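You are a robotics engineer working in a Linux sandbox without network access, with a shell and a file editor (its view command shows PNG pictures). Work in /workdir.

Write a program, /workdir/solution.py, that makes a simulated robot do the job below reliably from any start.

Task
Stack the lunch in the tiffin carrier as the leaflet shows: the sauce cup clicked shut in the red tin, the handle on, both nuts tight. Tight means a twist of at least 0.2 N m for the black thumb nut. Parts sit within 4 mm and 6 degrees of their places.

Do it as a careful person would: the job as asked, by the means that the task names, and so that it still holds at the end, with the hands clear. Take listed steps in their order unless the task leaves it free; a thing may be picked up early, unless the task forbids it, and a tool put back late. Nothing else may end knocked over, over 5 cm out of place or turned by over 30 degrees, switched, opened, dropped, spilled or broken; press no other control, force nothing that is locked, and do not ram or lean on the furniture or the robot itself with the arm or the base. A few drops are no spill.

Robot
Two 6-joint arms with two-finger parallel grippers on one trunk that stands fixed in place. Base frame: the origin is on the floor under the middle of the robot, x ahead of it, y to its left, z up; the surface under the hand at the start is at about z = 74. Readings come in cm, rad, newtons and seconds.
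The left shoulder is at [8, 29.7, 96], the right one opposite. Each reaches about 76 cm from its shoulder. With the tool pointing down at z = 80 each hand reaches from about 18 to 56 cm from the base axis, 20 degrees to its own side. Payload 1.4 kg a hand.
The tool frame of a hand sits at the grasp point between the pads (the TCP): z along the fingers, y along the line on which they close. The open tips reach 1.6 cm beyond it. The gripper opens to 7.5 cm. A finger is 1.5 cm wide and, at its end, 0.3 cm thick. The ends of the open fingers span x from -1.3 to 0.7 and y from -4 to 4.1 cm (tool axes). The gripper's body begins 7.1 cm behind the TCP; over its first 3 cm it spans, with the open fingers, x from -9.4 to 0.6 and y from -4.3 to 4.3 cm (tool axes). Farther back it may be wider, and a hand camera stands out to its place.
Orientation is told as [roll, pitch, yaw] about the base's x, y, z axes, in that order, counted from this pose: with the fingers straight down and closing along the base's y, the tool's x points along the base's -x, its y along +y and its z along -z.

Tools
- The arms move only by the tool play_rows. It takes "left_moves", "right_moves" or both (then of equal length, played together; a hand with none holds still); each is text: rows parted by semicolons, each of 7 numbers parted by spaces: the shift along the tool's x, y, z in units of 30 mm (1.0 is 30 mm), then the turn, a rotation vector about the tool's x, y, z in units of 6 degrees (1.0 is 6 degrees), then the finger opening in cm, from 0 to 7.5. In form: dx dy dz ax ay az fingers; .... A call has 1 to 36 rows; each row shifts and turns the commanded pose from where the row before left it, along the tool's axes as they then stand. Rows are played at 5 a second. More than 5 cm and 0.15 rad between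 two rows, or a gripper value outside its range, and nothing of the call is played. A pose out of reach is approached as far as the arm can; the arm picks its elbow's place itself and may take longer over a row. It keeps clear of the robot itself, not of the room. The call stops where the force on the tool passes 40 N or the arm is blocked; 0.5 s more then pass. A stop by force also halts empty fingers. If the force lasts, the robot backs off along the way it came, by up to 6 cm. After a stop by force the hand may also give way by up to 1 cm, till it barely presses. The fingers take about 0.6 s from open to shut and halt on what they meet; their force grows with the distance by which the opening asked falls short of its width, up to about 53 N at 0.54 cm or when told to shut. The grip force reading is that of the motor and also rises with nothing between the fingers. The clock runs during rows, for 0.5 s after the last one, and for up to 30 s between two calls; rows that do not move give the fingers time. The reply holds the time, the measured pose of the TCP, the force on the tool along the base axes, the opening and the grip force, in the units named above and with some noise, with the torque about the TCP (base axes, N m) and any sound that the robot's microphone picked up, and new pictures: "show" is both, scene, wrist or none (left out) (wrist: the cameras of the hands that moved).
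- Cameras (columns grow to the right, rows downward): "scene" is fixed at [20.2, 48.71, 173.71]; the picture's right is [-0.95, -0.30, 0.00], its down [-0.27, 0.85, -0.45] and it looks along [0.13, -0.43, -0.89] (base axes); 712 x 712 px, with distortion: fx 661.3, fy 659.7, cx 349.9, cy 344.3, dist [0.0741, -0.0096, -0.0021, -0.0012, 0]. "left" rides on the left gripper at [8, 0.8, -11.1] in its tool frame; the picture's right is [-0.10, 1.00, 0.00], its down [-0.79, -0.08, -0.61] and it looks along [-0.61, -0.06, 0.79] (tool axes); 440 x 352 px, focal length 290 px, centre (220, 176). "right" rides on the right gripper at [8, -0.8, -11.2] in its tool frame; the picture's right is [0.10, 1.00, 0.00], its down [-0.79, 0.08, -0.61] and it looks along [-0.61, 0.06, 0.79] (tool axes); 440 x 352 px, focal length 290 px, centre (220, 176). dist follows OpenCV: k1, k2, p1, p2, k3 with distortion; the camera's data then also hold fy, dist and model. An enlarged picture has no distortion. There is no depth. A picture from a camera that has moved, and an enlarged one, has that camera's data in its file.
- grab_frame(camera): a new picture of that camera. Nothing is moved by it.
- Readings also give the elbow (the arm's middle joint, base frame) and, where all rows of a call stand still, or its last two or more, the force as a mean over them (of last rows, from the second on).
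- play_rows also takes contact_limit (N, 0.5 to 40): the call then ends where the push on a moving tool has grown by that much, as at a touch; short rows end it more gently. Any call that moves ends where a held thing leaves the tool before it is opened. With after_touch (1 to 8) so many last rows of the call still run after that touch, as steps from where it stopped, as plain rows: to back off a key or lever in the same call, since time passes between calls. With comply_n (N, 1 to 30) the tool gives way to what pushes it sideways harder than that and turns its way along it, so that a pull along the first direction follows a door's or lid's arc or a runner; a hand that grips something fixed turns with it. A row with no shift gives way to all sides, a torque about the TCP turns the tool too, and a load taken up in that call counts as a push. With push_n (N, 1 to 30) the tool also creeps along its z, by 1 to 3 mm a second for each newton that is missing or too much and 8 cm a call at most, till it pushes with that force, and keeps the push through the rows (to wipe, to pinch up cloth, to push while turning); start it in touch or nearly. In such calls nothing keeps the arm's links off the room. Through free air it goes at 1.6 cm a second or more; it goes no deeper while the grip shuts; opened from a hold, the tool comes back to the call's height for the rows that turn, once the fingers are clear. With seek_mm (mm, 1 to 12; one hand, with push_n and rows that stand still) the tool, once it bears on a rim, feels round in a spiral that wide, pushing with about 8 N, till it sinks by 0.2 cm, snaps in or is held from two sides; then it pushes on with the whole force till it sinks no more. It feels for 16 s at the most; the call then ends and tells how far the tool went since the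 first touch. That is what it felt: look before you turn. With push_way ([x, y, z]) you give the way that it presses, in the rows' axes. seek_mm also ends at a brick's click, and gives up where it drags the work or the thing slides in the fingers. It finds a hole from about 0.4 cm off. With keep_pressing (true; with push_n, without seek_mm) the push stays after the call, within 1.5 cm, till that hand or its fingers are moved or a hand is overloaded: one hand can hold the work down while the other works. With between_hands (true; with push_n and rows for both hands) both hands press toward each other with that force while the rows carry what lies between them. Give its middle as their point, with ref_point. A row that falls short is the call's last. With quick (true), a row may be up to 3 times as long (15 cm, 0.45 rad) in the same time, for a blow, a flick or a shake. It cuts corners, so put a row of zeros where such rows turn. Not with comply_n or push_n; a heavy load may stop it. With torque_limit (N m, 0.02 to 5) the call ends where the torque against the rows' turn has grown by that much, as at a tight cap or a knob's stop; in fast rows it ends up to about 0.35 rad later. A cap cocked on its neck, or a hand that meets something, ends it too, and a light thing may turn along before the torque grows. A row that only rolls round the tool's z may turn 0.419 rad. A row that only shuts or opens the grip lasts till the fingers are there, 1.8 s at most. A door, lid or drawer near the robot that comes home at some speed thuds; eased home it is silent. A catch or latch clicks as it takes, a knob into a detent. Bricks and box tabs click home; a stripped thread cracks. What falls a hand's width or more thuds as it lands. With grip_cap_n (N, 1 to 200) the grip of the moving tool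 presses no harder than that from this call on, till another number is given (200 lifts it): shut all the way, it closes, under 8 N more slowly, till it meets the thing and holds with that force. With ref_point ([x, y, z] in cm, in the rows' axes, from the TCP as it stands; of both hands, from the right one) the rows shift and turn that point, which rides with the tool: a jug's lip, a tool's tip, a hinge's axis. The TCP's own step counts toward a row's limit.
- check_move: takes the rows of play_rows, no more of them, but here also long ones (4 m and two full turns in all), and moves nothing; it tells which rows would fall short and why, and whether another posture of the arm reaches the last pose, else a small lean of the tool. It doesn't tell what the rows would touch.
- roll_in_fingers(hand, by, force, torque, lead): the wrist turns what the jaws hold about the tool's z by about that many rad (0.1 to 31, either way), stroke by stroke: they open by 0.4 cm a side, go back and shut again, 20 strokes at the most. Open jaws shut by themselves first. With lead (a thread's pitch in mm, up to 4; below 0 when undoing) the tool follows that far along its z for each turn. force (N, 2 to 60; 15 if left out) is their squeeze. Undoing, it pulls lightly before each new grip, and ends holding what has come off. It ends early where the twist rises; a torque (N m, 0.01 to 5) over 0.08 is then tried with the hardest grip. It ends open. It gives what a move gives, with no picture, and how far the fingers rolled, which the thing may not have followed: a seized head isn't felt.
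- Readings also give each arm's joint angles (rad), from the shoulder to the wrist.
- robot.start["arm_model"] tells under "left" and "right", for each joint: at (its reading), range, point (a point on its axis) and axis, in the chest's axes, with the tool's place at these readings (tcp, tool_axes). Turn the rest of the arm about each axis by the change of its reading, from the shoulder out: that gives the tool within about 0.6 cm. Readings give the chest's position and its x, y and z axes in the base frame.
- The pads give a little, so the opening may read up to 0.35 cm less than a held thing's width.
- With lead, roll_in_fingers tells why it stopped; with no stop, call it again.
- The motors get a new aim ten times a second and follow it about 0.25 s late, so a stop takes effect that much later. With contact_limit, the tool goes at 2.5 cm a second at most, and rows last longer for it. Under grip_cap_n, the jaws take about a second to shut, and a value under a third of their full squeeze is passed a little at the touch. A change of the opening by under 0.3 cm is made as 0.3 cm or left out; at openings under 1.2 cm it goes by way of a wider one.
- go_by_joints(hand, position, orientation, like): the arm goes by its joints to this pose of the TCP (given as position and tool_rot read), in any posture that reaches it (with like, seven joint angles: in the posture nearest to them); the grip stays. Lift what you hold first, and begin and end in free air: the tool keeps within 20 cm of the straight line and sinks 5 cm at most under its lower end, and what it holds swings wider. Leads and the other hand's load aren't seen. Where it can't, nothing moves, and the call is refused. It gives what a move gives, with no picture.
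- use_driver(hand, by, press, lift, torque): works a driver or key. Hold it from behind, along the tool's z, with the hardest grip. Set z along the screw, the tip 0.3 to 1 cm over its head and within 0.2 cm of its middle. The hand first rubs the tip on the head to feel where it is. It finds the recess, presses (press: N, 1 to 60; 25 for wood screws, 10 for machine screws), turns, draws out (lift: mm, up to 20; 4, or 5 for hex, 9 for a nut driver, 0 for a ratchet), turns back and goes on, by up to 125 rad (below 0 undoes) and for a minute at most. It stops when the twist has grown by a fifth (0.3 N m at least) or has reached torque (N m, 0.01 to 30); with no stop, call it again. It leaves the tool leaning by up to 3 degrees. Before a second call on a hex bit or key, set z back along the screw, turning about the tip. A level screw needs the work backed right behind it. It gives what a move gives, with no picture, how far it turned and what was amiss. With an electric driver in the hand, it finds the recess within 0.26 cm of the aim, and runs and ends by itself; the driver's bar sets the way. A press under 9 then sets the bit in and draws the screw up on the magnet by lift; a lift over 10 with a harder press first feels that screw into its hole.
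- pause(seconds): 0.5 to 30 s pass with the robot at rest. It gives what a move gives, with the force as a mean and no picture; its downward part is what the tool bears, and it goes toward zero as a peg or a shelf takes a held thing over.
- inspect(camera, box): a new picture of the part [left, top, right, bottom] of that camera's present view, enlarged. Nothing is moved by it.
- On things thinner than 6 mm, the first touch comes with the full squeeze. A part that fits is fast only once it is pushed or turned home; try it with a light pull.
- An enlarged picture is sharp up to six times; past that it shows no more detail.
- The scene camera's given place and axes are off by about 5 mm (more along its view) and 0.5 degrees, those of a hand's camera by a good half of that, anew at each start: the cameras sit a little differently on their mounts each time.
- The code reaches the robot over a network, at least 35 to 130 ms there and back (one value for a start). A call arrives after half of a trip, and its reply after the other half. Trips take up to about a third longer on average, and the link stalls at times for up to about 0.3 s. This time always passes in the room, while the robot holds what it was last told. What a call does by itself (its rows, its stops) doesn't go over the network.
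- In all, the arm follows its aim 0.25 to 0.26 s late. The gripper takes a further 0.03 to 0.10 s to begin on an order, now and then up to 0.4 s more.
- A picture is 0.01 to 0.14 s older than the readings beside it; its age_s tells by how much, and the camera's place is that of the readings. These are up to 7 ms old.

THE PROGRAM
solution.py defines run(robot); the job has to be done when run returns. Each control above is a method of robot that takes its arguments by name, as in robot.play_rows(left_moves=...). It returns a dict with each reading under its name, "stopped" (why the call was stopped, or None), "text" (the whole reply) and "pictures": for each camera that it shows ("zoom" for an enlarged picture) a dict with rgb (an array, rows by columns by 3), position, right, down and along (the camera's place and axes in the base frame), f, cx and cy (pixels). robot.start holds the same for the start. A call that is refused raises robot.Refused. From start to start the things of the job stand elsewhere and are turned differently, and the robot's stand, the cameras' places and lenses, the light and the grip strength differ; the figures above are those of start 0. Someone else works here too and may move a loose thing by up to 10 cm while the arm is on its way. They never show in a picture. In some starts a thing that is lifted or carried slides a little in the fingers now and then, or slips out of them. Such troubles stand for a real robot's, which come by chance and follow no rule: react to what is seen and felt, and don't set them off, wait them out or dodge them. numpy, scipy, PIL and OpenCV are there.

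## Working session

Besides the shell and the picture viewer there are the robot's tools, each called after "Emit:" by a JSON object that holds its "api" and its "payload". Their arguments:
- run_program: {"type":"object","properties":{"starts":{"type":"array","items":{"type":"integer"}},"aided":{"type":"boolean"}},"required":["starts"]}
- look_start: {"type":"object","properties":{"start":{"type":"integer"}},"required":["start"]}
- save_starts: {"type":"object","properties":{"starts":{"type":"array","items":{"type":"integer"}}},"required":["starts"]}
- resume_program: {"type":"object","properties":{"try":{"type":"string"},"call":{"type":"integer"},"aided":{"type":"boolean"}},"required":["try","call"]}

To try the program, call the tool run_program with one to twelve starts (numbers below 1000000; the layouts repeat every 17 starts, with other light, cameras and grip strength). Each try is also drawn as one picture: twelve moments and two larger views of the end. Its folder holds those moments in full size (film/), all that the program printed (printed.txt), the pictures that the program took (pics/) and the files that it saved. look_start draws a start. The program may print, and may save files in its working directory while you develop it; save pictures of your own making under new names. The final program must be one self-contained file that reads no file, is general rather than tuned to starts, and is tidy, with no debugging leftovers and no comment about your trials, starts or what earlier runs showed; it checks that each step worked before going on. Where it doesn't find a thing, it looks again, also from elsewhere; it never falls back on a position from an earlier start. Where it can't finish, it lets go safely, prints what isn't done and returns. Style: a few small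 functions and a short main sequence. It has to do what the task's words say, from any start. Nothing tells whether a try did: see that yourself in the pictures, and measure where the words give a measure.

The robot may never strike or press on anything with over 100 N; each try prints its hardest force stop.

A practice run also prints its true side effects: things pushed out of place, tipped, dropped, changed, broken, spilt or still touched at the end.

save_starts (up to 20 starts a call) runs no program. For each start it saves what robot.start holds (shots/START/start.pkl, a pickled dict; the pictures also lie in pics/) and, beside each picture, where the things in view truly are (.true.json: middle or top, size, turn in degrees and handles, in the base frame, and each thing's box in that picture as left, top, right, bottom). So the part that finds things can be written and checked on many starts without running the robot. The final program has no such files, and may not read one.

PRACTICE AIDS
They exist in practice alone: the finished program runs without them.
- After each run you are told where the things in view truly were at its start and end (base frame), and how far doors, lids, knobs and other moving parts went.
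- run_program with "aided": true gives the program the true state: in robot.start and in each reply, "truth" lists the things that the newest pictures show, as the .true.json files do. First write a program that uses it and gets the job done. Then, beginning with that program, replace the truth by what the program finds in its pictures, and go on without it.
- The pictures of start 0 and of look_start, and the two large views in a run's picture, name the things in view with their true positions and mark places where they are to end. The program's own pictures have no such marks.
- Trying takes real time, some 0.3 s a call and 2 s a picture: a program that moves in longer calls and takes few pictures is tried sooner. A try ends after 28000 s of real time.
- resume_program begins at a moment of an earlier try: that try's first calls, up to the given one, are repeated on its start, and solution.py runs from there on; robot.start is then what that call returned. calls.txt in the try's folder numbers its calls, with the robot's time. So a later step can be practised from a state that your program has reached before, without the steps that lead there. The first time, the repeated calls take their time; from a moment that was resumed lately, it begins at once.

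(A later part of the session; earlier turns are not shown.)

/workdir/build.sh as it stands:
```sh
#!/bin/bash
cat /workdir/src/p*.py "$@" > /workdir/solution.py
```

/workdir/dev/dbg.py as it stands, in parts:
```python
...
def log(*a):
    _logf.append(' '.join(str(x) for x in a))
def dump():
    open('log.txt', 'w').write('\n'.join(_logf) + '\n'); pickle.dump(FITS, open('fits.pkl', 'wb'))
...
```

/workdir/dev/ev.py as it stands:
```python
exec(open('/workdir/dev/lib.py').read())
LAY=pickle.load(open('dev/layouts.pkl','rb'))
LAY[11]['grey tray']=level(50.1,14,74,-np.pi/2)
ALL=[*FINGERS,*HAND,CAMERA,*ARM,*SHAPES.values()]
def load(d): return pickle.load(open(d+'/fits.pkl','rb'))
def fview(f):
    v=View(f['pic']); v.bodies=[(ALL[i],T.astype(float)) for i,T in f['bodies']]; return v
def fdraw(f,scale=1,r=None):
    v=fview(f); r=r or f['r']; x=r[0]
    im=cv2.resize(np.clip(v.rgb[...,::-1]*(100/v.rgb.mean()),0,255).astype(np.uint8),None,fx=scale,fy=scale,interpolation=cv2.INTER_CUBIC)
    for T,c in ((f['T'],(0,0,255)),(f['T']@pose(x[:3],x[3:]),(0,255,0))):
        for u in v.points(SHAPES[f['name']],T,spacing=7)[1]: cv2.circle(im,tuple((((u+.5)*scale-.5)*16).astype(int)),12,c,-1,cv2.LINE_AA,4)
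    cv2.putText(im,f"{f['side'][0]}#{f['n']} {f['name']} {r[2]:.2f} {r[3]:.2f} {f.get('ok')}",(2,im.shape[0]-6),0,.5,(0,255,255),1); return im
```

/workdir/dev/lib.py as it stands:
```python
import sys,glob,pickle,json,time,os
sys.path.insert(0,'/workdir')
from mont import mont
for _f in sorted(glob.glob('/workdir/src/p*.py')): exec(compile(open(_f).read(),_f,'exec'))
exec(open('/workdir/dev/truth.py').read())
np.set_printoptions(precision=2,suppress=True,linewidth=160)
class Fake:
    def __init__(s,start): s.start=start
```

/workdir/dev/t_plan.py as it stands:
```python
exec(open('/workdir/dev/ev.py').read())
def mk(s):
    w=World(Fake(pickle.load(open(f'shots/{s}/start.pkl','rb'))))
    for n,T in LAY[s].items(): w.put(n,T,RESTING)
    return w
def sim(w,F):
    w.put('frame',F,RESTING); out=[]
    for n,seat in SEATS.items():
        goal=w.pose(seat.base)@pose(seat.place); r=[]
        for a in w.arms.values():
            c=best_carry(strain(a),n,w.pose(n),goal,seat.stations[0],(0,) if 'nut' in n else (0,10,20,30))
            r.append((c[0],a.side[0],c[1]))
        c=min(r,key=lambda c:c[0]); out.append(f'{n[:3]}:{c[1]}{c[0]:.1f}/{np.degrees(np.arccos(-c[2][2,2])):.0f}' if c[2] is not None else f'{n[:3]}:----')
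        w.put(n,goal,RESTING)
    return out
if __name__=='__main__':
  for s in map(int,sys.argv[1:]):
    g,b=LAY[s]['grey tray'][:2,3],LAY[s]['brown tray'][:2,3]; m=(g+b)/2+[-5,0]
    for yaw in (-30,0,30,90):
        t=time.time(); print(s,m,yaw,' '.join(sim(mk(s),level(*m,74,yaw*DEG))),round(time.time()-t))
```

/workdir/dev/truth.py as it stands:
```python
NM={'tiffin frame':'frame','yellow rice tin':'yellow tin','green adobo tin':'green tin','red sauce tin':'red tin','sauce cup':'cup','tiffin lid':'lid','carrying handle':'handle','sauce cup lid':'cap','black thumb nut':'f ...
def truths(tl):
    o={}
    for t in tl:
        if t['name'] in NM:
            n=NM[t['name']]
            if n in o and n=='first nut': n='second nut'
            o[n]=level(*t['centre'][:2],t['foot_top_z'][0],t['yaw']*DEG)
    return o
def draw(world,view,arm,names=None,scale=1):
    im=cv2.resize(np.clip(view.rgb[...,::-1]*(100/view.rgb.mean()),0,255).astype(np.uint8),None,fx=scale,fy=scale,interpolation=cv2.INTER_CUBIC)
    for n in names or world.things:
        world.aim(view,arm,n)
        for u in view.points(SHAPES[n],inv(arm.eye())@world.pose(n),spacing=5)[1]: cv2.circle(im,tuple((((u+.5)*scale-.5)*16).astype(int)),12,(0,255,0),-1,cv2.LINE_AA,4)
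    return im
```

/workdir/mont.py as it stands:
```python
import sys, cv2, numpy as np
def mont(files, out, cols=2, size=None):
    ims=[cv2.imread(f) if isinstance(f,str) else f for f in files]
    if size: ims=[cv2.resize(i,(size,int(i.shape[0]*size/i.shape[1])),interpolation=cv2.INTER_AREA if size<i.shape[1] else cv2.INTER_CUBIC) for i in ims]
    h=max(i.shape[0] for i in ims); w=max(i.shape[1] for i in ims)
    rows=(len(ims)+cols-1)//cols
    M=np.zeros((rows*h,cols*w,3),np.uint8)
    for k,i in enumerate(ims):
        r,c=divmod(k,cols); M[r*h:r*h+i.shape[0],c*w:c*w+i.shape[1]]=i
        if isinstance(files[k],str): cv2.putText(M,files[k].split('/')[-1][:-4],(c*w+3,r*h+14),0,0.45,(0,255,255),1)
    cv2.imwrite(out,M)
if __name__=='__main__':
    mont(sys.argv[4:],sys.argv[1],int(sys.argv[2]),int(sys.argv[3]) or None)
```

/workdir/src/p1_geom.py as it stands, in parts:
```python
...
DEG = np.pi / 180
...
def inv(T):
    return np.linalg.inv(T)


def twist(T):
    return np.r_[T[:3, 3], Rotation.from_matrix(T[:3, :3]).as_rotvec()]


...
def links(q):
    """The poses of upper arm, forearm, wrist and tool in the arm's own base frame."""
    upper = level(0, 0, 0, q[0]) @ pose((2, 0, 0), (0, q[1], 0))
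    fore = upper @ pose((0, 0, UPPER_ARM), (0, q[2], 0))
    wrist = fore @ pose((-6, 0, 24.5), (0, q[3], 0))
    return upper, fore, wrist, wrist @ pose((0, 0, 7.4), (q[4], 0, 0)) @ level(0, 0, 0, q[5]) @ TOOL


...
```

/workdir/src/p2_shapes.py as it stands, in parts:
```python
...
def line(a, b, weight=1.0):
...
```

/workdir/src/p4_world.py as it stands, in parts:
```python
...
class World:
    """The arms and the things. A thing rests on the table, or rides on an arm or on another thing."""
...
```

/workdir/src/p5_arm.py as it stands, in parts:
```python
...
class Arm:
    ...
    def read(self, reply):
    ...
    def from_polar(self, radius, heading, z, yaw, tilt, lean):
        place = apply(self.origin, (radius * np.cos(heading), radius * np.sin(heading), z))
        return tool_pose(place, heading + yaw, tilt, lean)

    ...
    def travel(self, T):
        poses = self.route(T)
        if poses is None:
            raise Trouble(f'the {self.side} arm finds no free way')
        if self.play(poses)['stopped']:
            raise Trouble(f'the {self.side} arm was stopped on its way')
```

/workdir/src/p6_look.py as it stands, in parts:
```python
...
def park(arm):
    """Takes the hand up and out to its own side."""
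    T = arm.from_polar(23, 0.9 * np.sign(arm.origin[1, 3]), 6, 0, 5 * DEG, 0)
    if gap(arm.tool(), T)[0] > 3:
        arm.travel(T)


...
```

View /workdir/runs/009_start26/film.png

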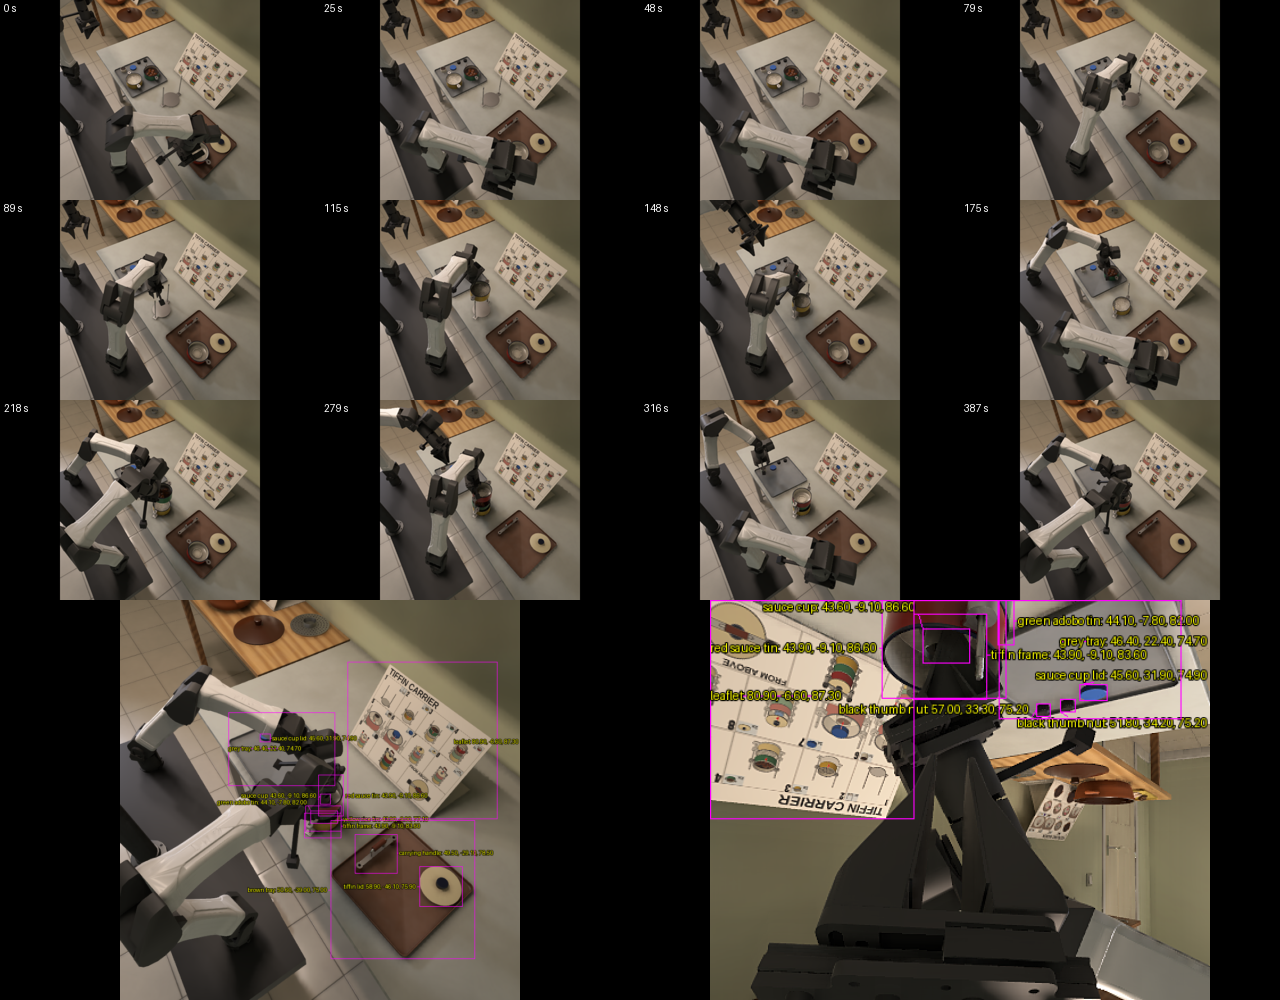

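```bash
cd /workdir
cat > dev/exp8.py <<'E'
import pickle
def run(robot):
    w=World(robot); out=[]; rng=np.random.default_rng(1)
    for a in w.arms.values(): park(a)
    for side,P in (('right',(30,0.3,5,0.2,0.1,0)),('left',(44,-0.1,3,0.5,0.45,0))):
        a=w.arms[side]; a.travel(a.from_polar(*P)); q0=a.q.copy(); c=a.q.copy(); rec=[(c.copy(),a.q.copy(),a.q.copy(),a.force)]
        for i in range(70):
            s=rng.choice([0.1,0.25,0.6,1.5])*DEG; n=c+rng.normal(size=6)*s-0.2*(c-q0)
            st=twist(inv(links(c)[3])@links(n)[3]); c=n
            row=' '.join(f'{v:.5f}' for v in (*st[:3]/3,*st[3:]/(6*DEG),7.5))
            try: a.read(robot.play_rows(**{side+'_moves':row+';0 0 0 0 0 0 7.5'}))
            except robot.Refused as e: print(e); break
            q1=a.q.copy()
            if i%5==0: a.read(robot.pause(seconds=3))
            rec.append((c.copy(),q1,a.q.copy(),a.force))
        out.append(rec); park(a)
    pickle.dump(out,open('fr.pkl','wb'))
E
./build.sh dev/exp8.py
```

```text
(no output)
```

Emit:
{"api": "run_program", "payload": {"starts": [17,32]}}

```text
start 17: the program ran to its end; ended at 277 s after 174 calls; force stops 0; side effects: none; picture: runs/010_start17/film.png
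truly, at the start (base frame, cm): tiffin frame middle [44.3, -5.1, 83.6], turned -159.0 degrees; yellow rice tin middle [32.2, 19.7, 76.9], turned -93.0 degrees; green adobo tin middle [46.2, 19.0, 76.9], turned -93.0 degrees; red sauce tin middle [29.9, -41.8, 76.9], turned -88.0 degrees; sauce cup middle [30.0, 35.5, 75.8], turned 30.0 degrees; tiffin lid middle [45.0, -44.1, 75.9], turned -34.0 degrees; carrying handle middle [36.3, -27.5, 78.5], turned 2.0 degrees; sauce cup lid middle [38.8, 32.9, 74.9], turned 87.0 degrees; black thumb nut middle [44.3, 36.0, 75.2], turned 97.0 degrees; black thumb nut middle [52.2, 29.7, 75.2], turned -87.0 degrees; brown tray middle [36.8, -37.5, 75.0], turned -88.0 degrees; grey tray middle [39.4, 23.4, 74.7], turned -93.0 degrees
truly, at the end (base frame, cm): tiffin frame middle [44.3, -5.1, 83.6], turned -159.0 degrees; yellow rice tin middle [32.2, 19.7, 76.9], turned -93.0 degrees; green adobo tin middle [46.2, 19.0, 76.9], turned -93.0 degrees; red sauce tin middle [29.9, -41.8, 76.9], turned -88.0 degrees; sauce cup middle [30.0, 35.5, 75.8], turned 30.0 degrees; tiffin lid middle [45.0, -44.1, 75.9], turned -34.0 degrees; carrying handle middle [36.3, -27.5, 78.5], turned 2.0 degrees; sauce cup lid middle [38.8, 32.9, 74.9], turned 87.0 degrees; black thumb nut middle [52.2, 29.7, 75.2], turned -87.0 degrees; brown tray middle [36.8, -37.5, 75.0], turned -88.0 degrees; grey tray middle [39.4, 23.4, 74.7], turned -93.0 degrees

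start 32: the program ran to its end; ended at 279 s after 174 calls; force stops 0; side effects: none; picture: runs/010_start32/film.png
truly, at the start (base frame, cm): tiffin frame middle [29.2, -8.0, 83.6], turned 115.0 degrees; yellow rice tin middle [28.5, 19.8, 76.9], turned -94.0 degrees; green adobo tin middle [41.7, 19.8, 76.9], turned -87.0 degrees; red sauce tin middle [25.3, -42.2, 76.9], turned -90.0 degrees; sauce cup middle [25.8, 33.2, 75.8], turned 102.0 degrees; tiffin lid middle [40.6, -37.8, 75.9], turned -110.0 degrees; carrying handle middle [32.4, -28.2, 78.5], turned 0.0 degrees; sauce cup lid middle [33.1, 32.9, 74.9], turned 93.0 degrees; black thumb nut middle [38.9, 33.1, 75.2], turned 93.0 degrees; grey tray middle [34.6, 23.4, 74.7], turned -87.0 degrees; brown tray middle [32.3, -38.2, 75.0], turned -90.0 degrees; leaflet middle [67.2, 2.3, 87.3], turned -85.0 degrees
truly, at the end (base frame, cm): tiffin frame middle [29.2, -8.0, 83.6], turned 115.0 degrees; yellow rice tin middle [28.5, 19.8, 76.9], turned -94.0 degrees; green adobo tin middle [41.7, 19.8, 76.9], turned -87.0 degrees; red sauce tin middle [25.3, -42.2, 76.9], turned -90.0 degrees; sauce cup middle [25.8, 33.2, 75.8], turned 102.0 degrees; tiffin lid middle [40.6, -37.8, 75.9], turned -110.0 degrees; carrying handle middle [32.4, -28.2, 78.5], turned 0.0 degrees; sauce cup lid middle [33.1, 32.9, 74.9], turned 93.0 degrees; black thumb nut middle [38.9, 33.1, 75.2], turned 93.0 degrees; black thumb nut middle [47.0, 34.5, 75.2], turned -69.0 degrees; brown tray middle [32.3, -38.2, 75.0], turned -90.0 degrees; grey tray middle [34.6, 23.4, 74.7], turned -87.0 degrees
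```

```bash
cd /workdir; python3 - <<'E'
import pickle,numpy as np,cv2
np.set_printoptions(precision=3,suppress=True,linewidth=160)
im=np.full((4*200,6*280,3),255,np.uint8); row=0
for s in (17,32):
    for rec in pickle.load(open(f'runs/010_start{s}/fr.pkl','rb')):
        c,q1,q2,F=[np.degrees(np.array([r[i] for r in rec])) for i in range(4)]
        e=(c-q1)[1:]; dq=q1[1:]-q2[:-1]; cr=(q2-q1)[1::5]
        print(s,len(rec),'creep rms',cr.std(0),'deadband',np.array([(np.median(e[dq[:,j]>.1,j])-np.median(e[dq[:,j]<-.1,j]))/2 for j in range(6)]),'sd',np.array([e[dq[:,j]>.1,j].std() for j in range(6)]))
        for j in range(6):
            x0,y0=j*280+140,row*200+100; cv2.line(im,(x0-130,y0),(x0+130,y0),(200,200,200)); cv2.line(im,(x0,y0-90),(x0,y0+90),(200,200,200))
            for a,b in zip(dq[:,j],e[:,j]-e[:,j].mean()): cv2.circle(im,(int(x0+np.clip(a*60,-135,135)),int(y0-b*150)),2,(0,0,200),-1)
        row+=1
cv2.imwrite('/tmp/m.png',im)
E
```

```text
17 71 creep rms [0.033 0.092 0.095 0.075 0.058 0.052] deadband [0.034 0.136 0.017 0.325 0.41  0.524] sd [0.105 0.21  0.21  0.208 0.207 0.231]
17 71 creep rms [0.028 0.061 0.068 0.079 0.057 0.042] deadband [ 0.017  0.25  -0.037  0.377  0.384  0.454] sd [0.164 0.269 0.375 0.428 0.177 0.256]
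32 71 creep rms [0.036 0.061 0.076 0.06  0.05  0.029] deadband [0.056 0.132 0.015 0.37  0.43  0.503] sd [0.1   0.113 0.141 0.405 0.198 0.181]
32 71 creep rms [0.037 0.071 0.113 0.088 0.075 0.07 ] deadband [ 0.034  0.223 -0.046  0.382  0.416  0.52 ] sd [0.086 0.208 0.254 0.377 0.19  0.222]
```

View /tmp/m.png

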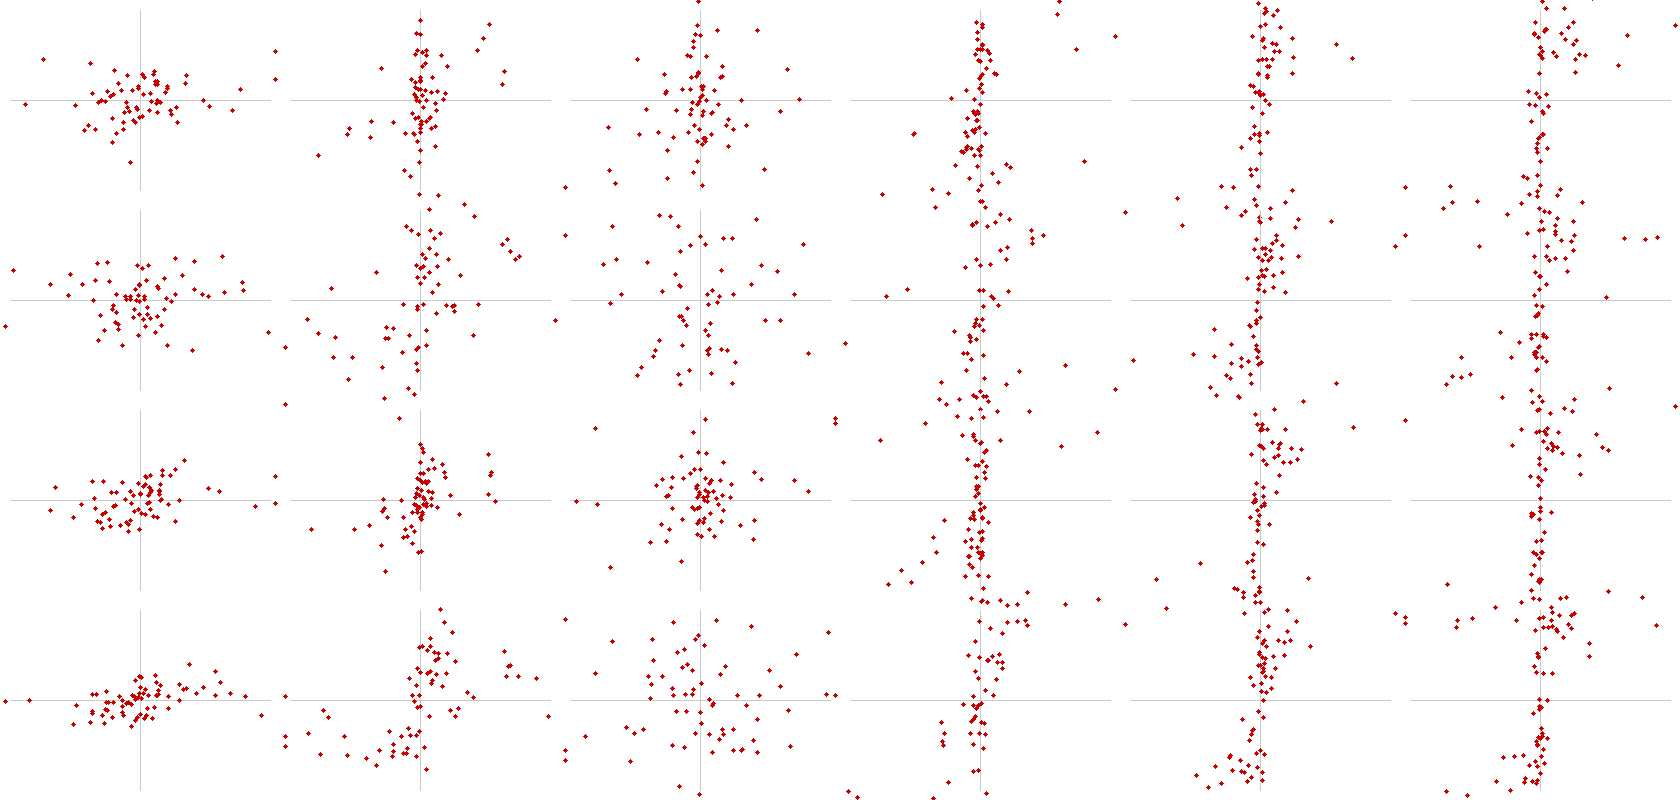

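```bash
cd /workdir; python3 - <<'E'
exec(open('/workdir/dev/lib.py').read())
for s in (17,32):
    for rec in pickle.load(open(f'runs/010_start{s}/fr.pkl','rb')):
        C,A,B=[np.array([links(r[i])[3][:3,3] for r in rec]) for i in range(3)]
        e=(C-A)[1:]*10; e2=(C-B)[1:]*10; dC=np.diff(C,axis=0)*10
        print(s,'err sd mm',e.std(0),'mean',e.mean(0),'after pause',e2[::5].std(0),'before',e[::5].std(0),'creep',(e2-e)[::5].std(0))
        if s==32:
            for i in range(20,42): print(i,dC[i].round(1),(e[i]-e.mean(0)).round(1),(e2[i]-e.mean(0)).round(1) if i%5==0 else '', np.degrees(rec[i+1][0]-rec[i+1][1]).round(2))
E
```

```text
17 err sd mm [1.4  1.19 0.86] mean [ 1.21 -1.8   0.32] after pause [1.2  1.03 0.86] before [1.36 1.1  0.92] creep [0.29 0.23 0.13]
17 err sd mm [2.15 1.33 2.11] mean [-2.89 -0.33  0.99] after pause [2.14 0.93 2.12] before [2.24 0.94 2.44] creep [0.29 0.13 0.43]
32 err sd mm [1.45 1.18 1.03] mean [ 0.03 -1.3   0.57] after pause [1.03 1.27 0.72] before [1.21 1.35 0.81] creep [0.26 0.18 0.16]
20 [-2.7  4.6  0.2] [-2.1  1.2  0.7] [-1.8  1.   0.7] [-0.04 -0.06 -0.21  0.63 -0.31 -0.12]
21 [ 8.  -6.5  1.6] [ 2.7 -1.4  0.5]  [-0.43  0.13 -0.42 -0.01  0.38 -0.11]
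22 [-2.7 -1.   3.3] [-1.8 -2.1  2. ]  [-0.18 -0.33 -0.2   0.75  0.46 -0.38]
23 [2.5 3.6 2.3] [-0.4  0.2  1.3]  [-0.08 -0.27 -0.12  0.15  0.42  1.03]
24 [-0.9 -2.4 -1.4] [-1.  -0.3  0.6]  [-0.12 -0.07 -0.17  0.43  0.47  1.11]
25 [-14.2  -6.6 -10.1] [-2.9 -2.5 -0.1] [-2.1 -2.  -0.1] [-0.35  0.01 -0.01  0.93  0.37  0.34]
26 [-0.8  6.5 -0.6] [-1.2  1.2  0.2]  [-0.41  0.14 -0.29  0.52 -0.61  0.75]
27 [-1.5 -5.9  2.1] [-2.2 -0.9  0.9]  [-0.34  0.02 -0.29  0.88  0.14  0.87]
28 [ 7.9 22.5 -0.6] [3.4 0.2 0.2]  [-0.08  0.32 -0.59 -0.05  0.59 -0.37]
29 [-1.2 -3.8 -0.9] [ 0.6 -0.3 -0.8]  [-0.23 -0.01  0.06 -0.06  0.22  0.14]
30 [ 2.3 -3.6 -1. ] [ 1.6 -0.8  0.8] [ 1.5 -0.8  0.9] [-0.28 -0.02 -0.32  0.06  0.58  0.8 ]
31 [ 1.6 -3.5  0.1] [ 1.4 -0.8  0.6]  [-0.3  -0.06 -0.21 -0.02  0.59  1.  ]
32 [ 1.9 -2.5  0. ] [ 1.1 -0.6 -0.3]  [-0.37 -0.07 -0.   -0.15  0.28  0.77]
33 [ 2.9 -5.7  1.7] [ 2.1 -0.9  0.9]  [-0.36 -0.18 -0.16 -0.23  0.48  0.7 ]
34 [2.  0.9 1.6] [0.8 1.8 0.3]  [-0.12 -0.19  0.01 -0.31 -0.    1.08]
35 [-1.2 -5.7  0.7] [0.2 0.6 0.4] [0.2 0.7 0.4] [-0.12 -0.1  -0.12  0.07  0.04 -0.01]
36 [-0.8  0.7  0.1] [-0.3  0.9  0.3]  [-0.09 -0.34  0.17 -0.15  0.01  0.29]
37 [-2.3 -1.7  8.2] [-1.9  0.4 -0.2]  [-0.3   0.08 -0.15  0.65 -0.56 -0.43]
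38 [ 1.2 -0.7 -2.5] [-0.7  0.5 -1.6]  [-0.21  0.07  0.17  0.08 -0.18  0.06]
39 [ 0.4  0.3 -1.4] [ 1.1  0.7 -1.5]  [-0.21  0.09  0.11 -0.3   0.08  0.55]
40 [-0.4  4.3  6. ] [0.8 2.  0.1] [0.6 2.  0. ] [-0.27 -0.29  0.15 -0.46 -0.4   0.78]
41 [12.  -1.8 -4. ] [ 3.1 -0.1 -0.1]  [-0.18  0.18 -0.34 -0.27  0.35 -0.4 ]
32 err sd mm [2.07 1.29 1.72] mean [-2.19  0.04  0.52] after pause [2.   1.01 1.53] before [2.12 1.06 1.82] creep [0.27 0.27 0.34]
20 [ 3.7  1.4 19.4] [-0.3  1.2  1.7] [-0.3  1.   1.4] [ 0.01 -0.16 -0.34  0.93 -0.28 -0.19]
21 [ 2.6 -0.   4.9] [1.7 0.6 2.3]  [ 0.15 -0.09 -0.53  0.56  0.24  0.17]
22 [-6.8 -6.3 -0.4] [-2.3 -1.5  1.1]  [-0.04 -0.13 -0.38  1.31  0.71  0.31]
23 [ 6.8 11.   1.3] [ 2.5 -0.2  1.4]  [ 0.14 -0.11 -0.26  0.07  0.58  0.73]
24 [-0.6 -0.2  1.2] [ 1.6 -1.1  1.4]  [ 0.06 -0.15 -0.24  0.25  0.68  0.64]
25 [-1.3  1.1 -4.4] [1.2 0.  0.9] [ 1.1 -0.2  0.7] [ 0.27  0.2  -0.73  0.89  0.75  0.14]
26 [-0.7 -0.2 -1.7] [ 0.7 -1.  -0. ]  [ 0.18  0.24 -0.62  0.91  0.86 -0.02]
27 [-0.   8.4  9.2] [-1.5  1.4  0.3]  [ 0.35 -0.13 -0.2   1.07  0.56 -0.02]
28 [-1.   1.2 -4. ] [ 0.1 -0.8  0.6]  [ 0.06  0.31 -0.87  1.23  0.62  0.54]
29 [ 8.1 -5.5 12. ] [ 2.5 -0.1  3.3]  [ 0.15 -0.03 -0.79  0.49  0.62  0.91]
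30 [ 3.6 -8.1 13.7] [ 2.7 -0.4  2.6] [ 2.7 -0.2  2.4] [-0.03 -0.03 -0.59  0.36 -0.07 -0.32]
31 [ 4.7  0.7 -2.9] [ 3.5 -0.4 -1. ]  [-0.06  0.81 -1.18  0.82 -0.11  0.03]
32 [-3.8 -4.8 -8.5] [ 1.3 -1.8 -1.7]  [-0.    0.66 -0.93  1.06  0.65  0.12]
33 [ 0.3 -4.2 -3.9] [ 1.8 -2.1 -1. ]  [ 0.1   0.47 -0.76  0.72  1.07  0.32]
34 [-0.9  2.1 -2.8] [ 0.8 -1.  -1.2]  [ 0.15  0.4  -0.64  0.9   0.87  0.29]
35 [-1.2  9.4 -7.8] [ 2.4 -0.2 -1.6] [ 2.5 -0.4 -1.3] [ 0.19  0.48 -0.57  0.42  0.77  0.9 ]
36 [-1.4 -1.3 -2.1] [ 1.8 -0.5 -1.2]  [ 0.12  0.56 -0.83  0.82  0.68  0.85]
37 [ 9.1 -8.6 29.9] [ 2.3 -0.1  3.1]  [ 0.08  0.09 -0.94  0.74  0.2  -0.05]
38 [-2.1 -0.1 -6.4] [ 1.6  0.  -0.1]  [ 0.13  0.38 -0.8   0.89  0.35 -0.08]
39 [-8.4 11.  -7.3] [-2.7  0.   0.2]  [ 0.23  0.24 -0.91  2.01  0.78 -0.08]
40 [-2.4 -6.9 -5.5] [-2.6 -1.4 -2.3] [-2.4 -1.3 -2. ] [ 0.05  0.38 -0.56  1.57  1.06  0.98]
41 [11.2 -3.9 -6.1] [ 2.5 -0.3 -0.3]  [ 0.1   0.1  -0.21  0.11  0.34 -0.02]
```

```bash
cd /workdir; ls; ls src dev runs; wc -l src/*.py dev/*.py; cat build.sh
```

```text
build.sh
dev
mont.py
pics
runs
shots
solution.py
src
start0
dev:
arm0.py
cal.py
dbg.py
ev.py
exp1.py
exp2.py
exp3.py
exp4.py
exp5.py
exp6.py
exp7.py
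exp8.py
geo.py
kin.py
layouts.pkl
lib.py
t_geo.py
t_plan.py
t_start.py
t_sweep.py
truth.py
vis.py

runs:
002_start7
003_start7
004_start7
005_start13
006_start7
007_start17
007_start18
007_start19
007_start20
007_start21
007_start22
007_start23
007_start24
007_start25
007_start26
007_start27
007_start28
008_start17
008_start39
008_start45
008_start48
008_start49
008_start50
009_start17
009_start26
009_start32
010_start17
010_start32

src:
p1_geom.py
p2_shapes.py
p3_view.py
p4_world.py
p5_arm.py
p6_look.py
p7_plan.py
p8_skills.py
  108 src/p1_geom.py
  189 src/p2_shapes.py
  181 src/p3_view.py
  164 src/p4_world.py
  153 src/p5_arm.py
  102 src/p6_look.py
   68 src/p7_plan.py
   77 src/p8_skills.py
   37 dev/arm0.py
   49 dev/cal.py
   46 dev/dbg.py
   13 dev/ev.py
   34 dev/exp1.py
   25 dev/exp2.py
   18 dev/exp3.py
   36 dev/exp4.py
   16 dev/exp5.py
    6 dev/exp6.py
   18 dev/exp7.py
   17 dev/exp8.py
   67 dev/geo.py
   37 dev/kin.py
    8 dev/lib.py
   38 dev/t_geo.py
   20 dev/t_plan.py
   14 dev/t_start.py
   17 dev/t_sweep.py
   15 dev/truth.py
  142 dev/vis.py
 1715 total
#!/bin/bash
cat /workdir/src/p*.py "$@" > /workdir/solution.py
```

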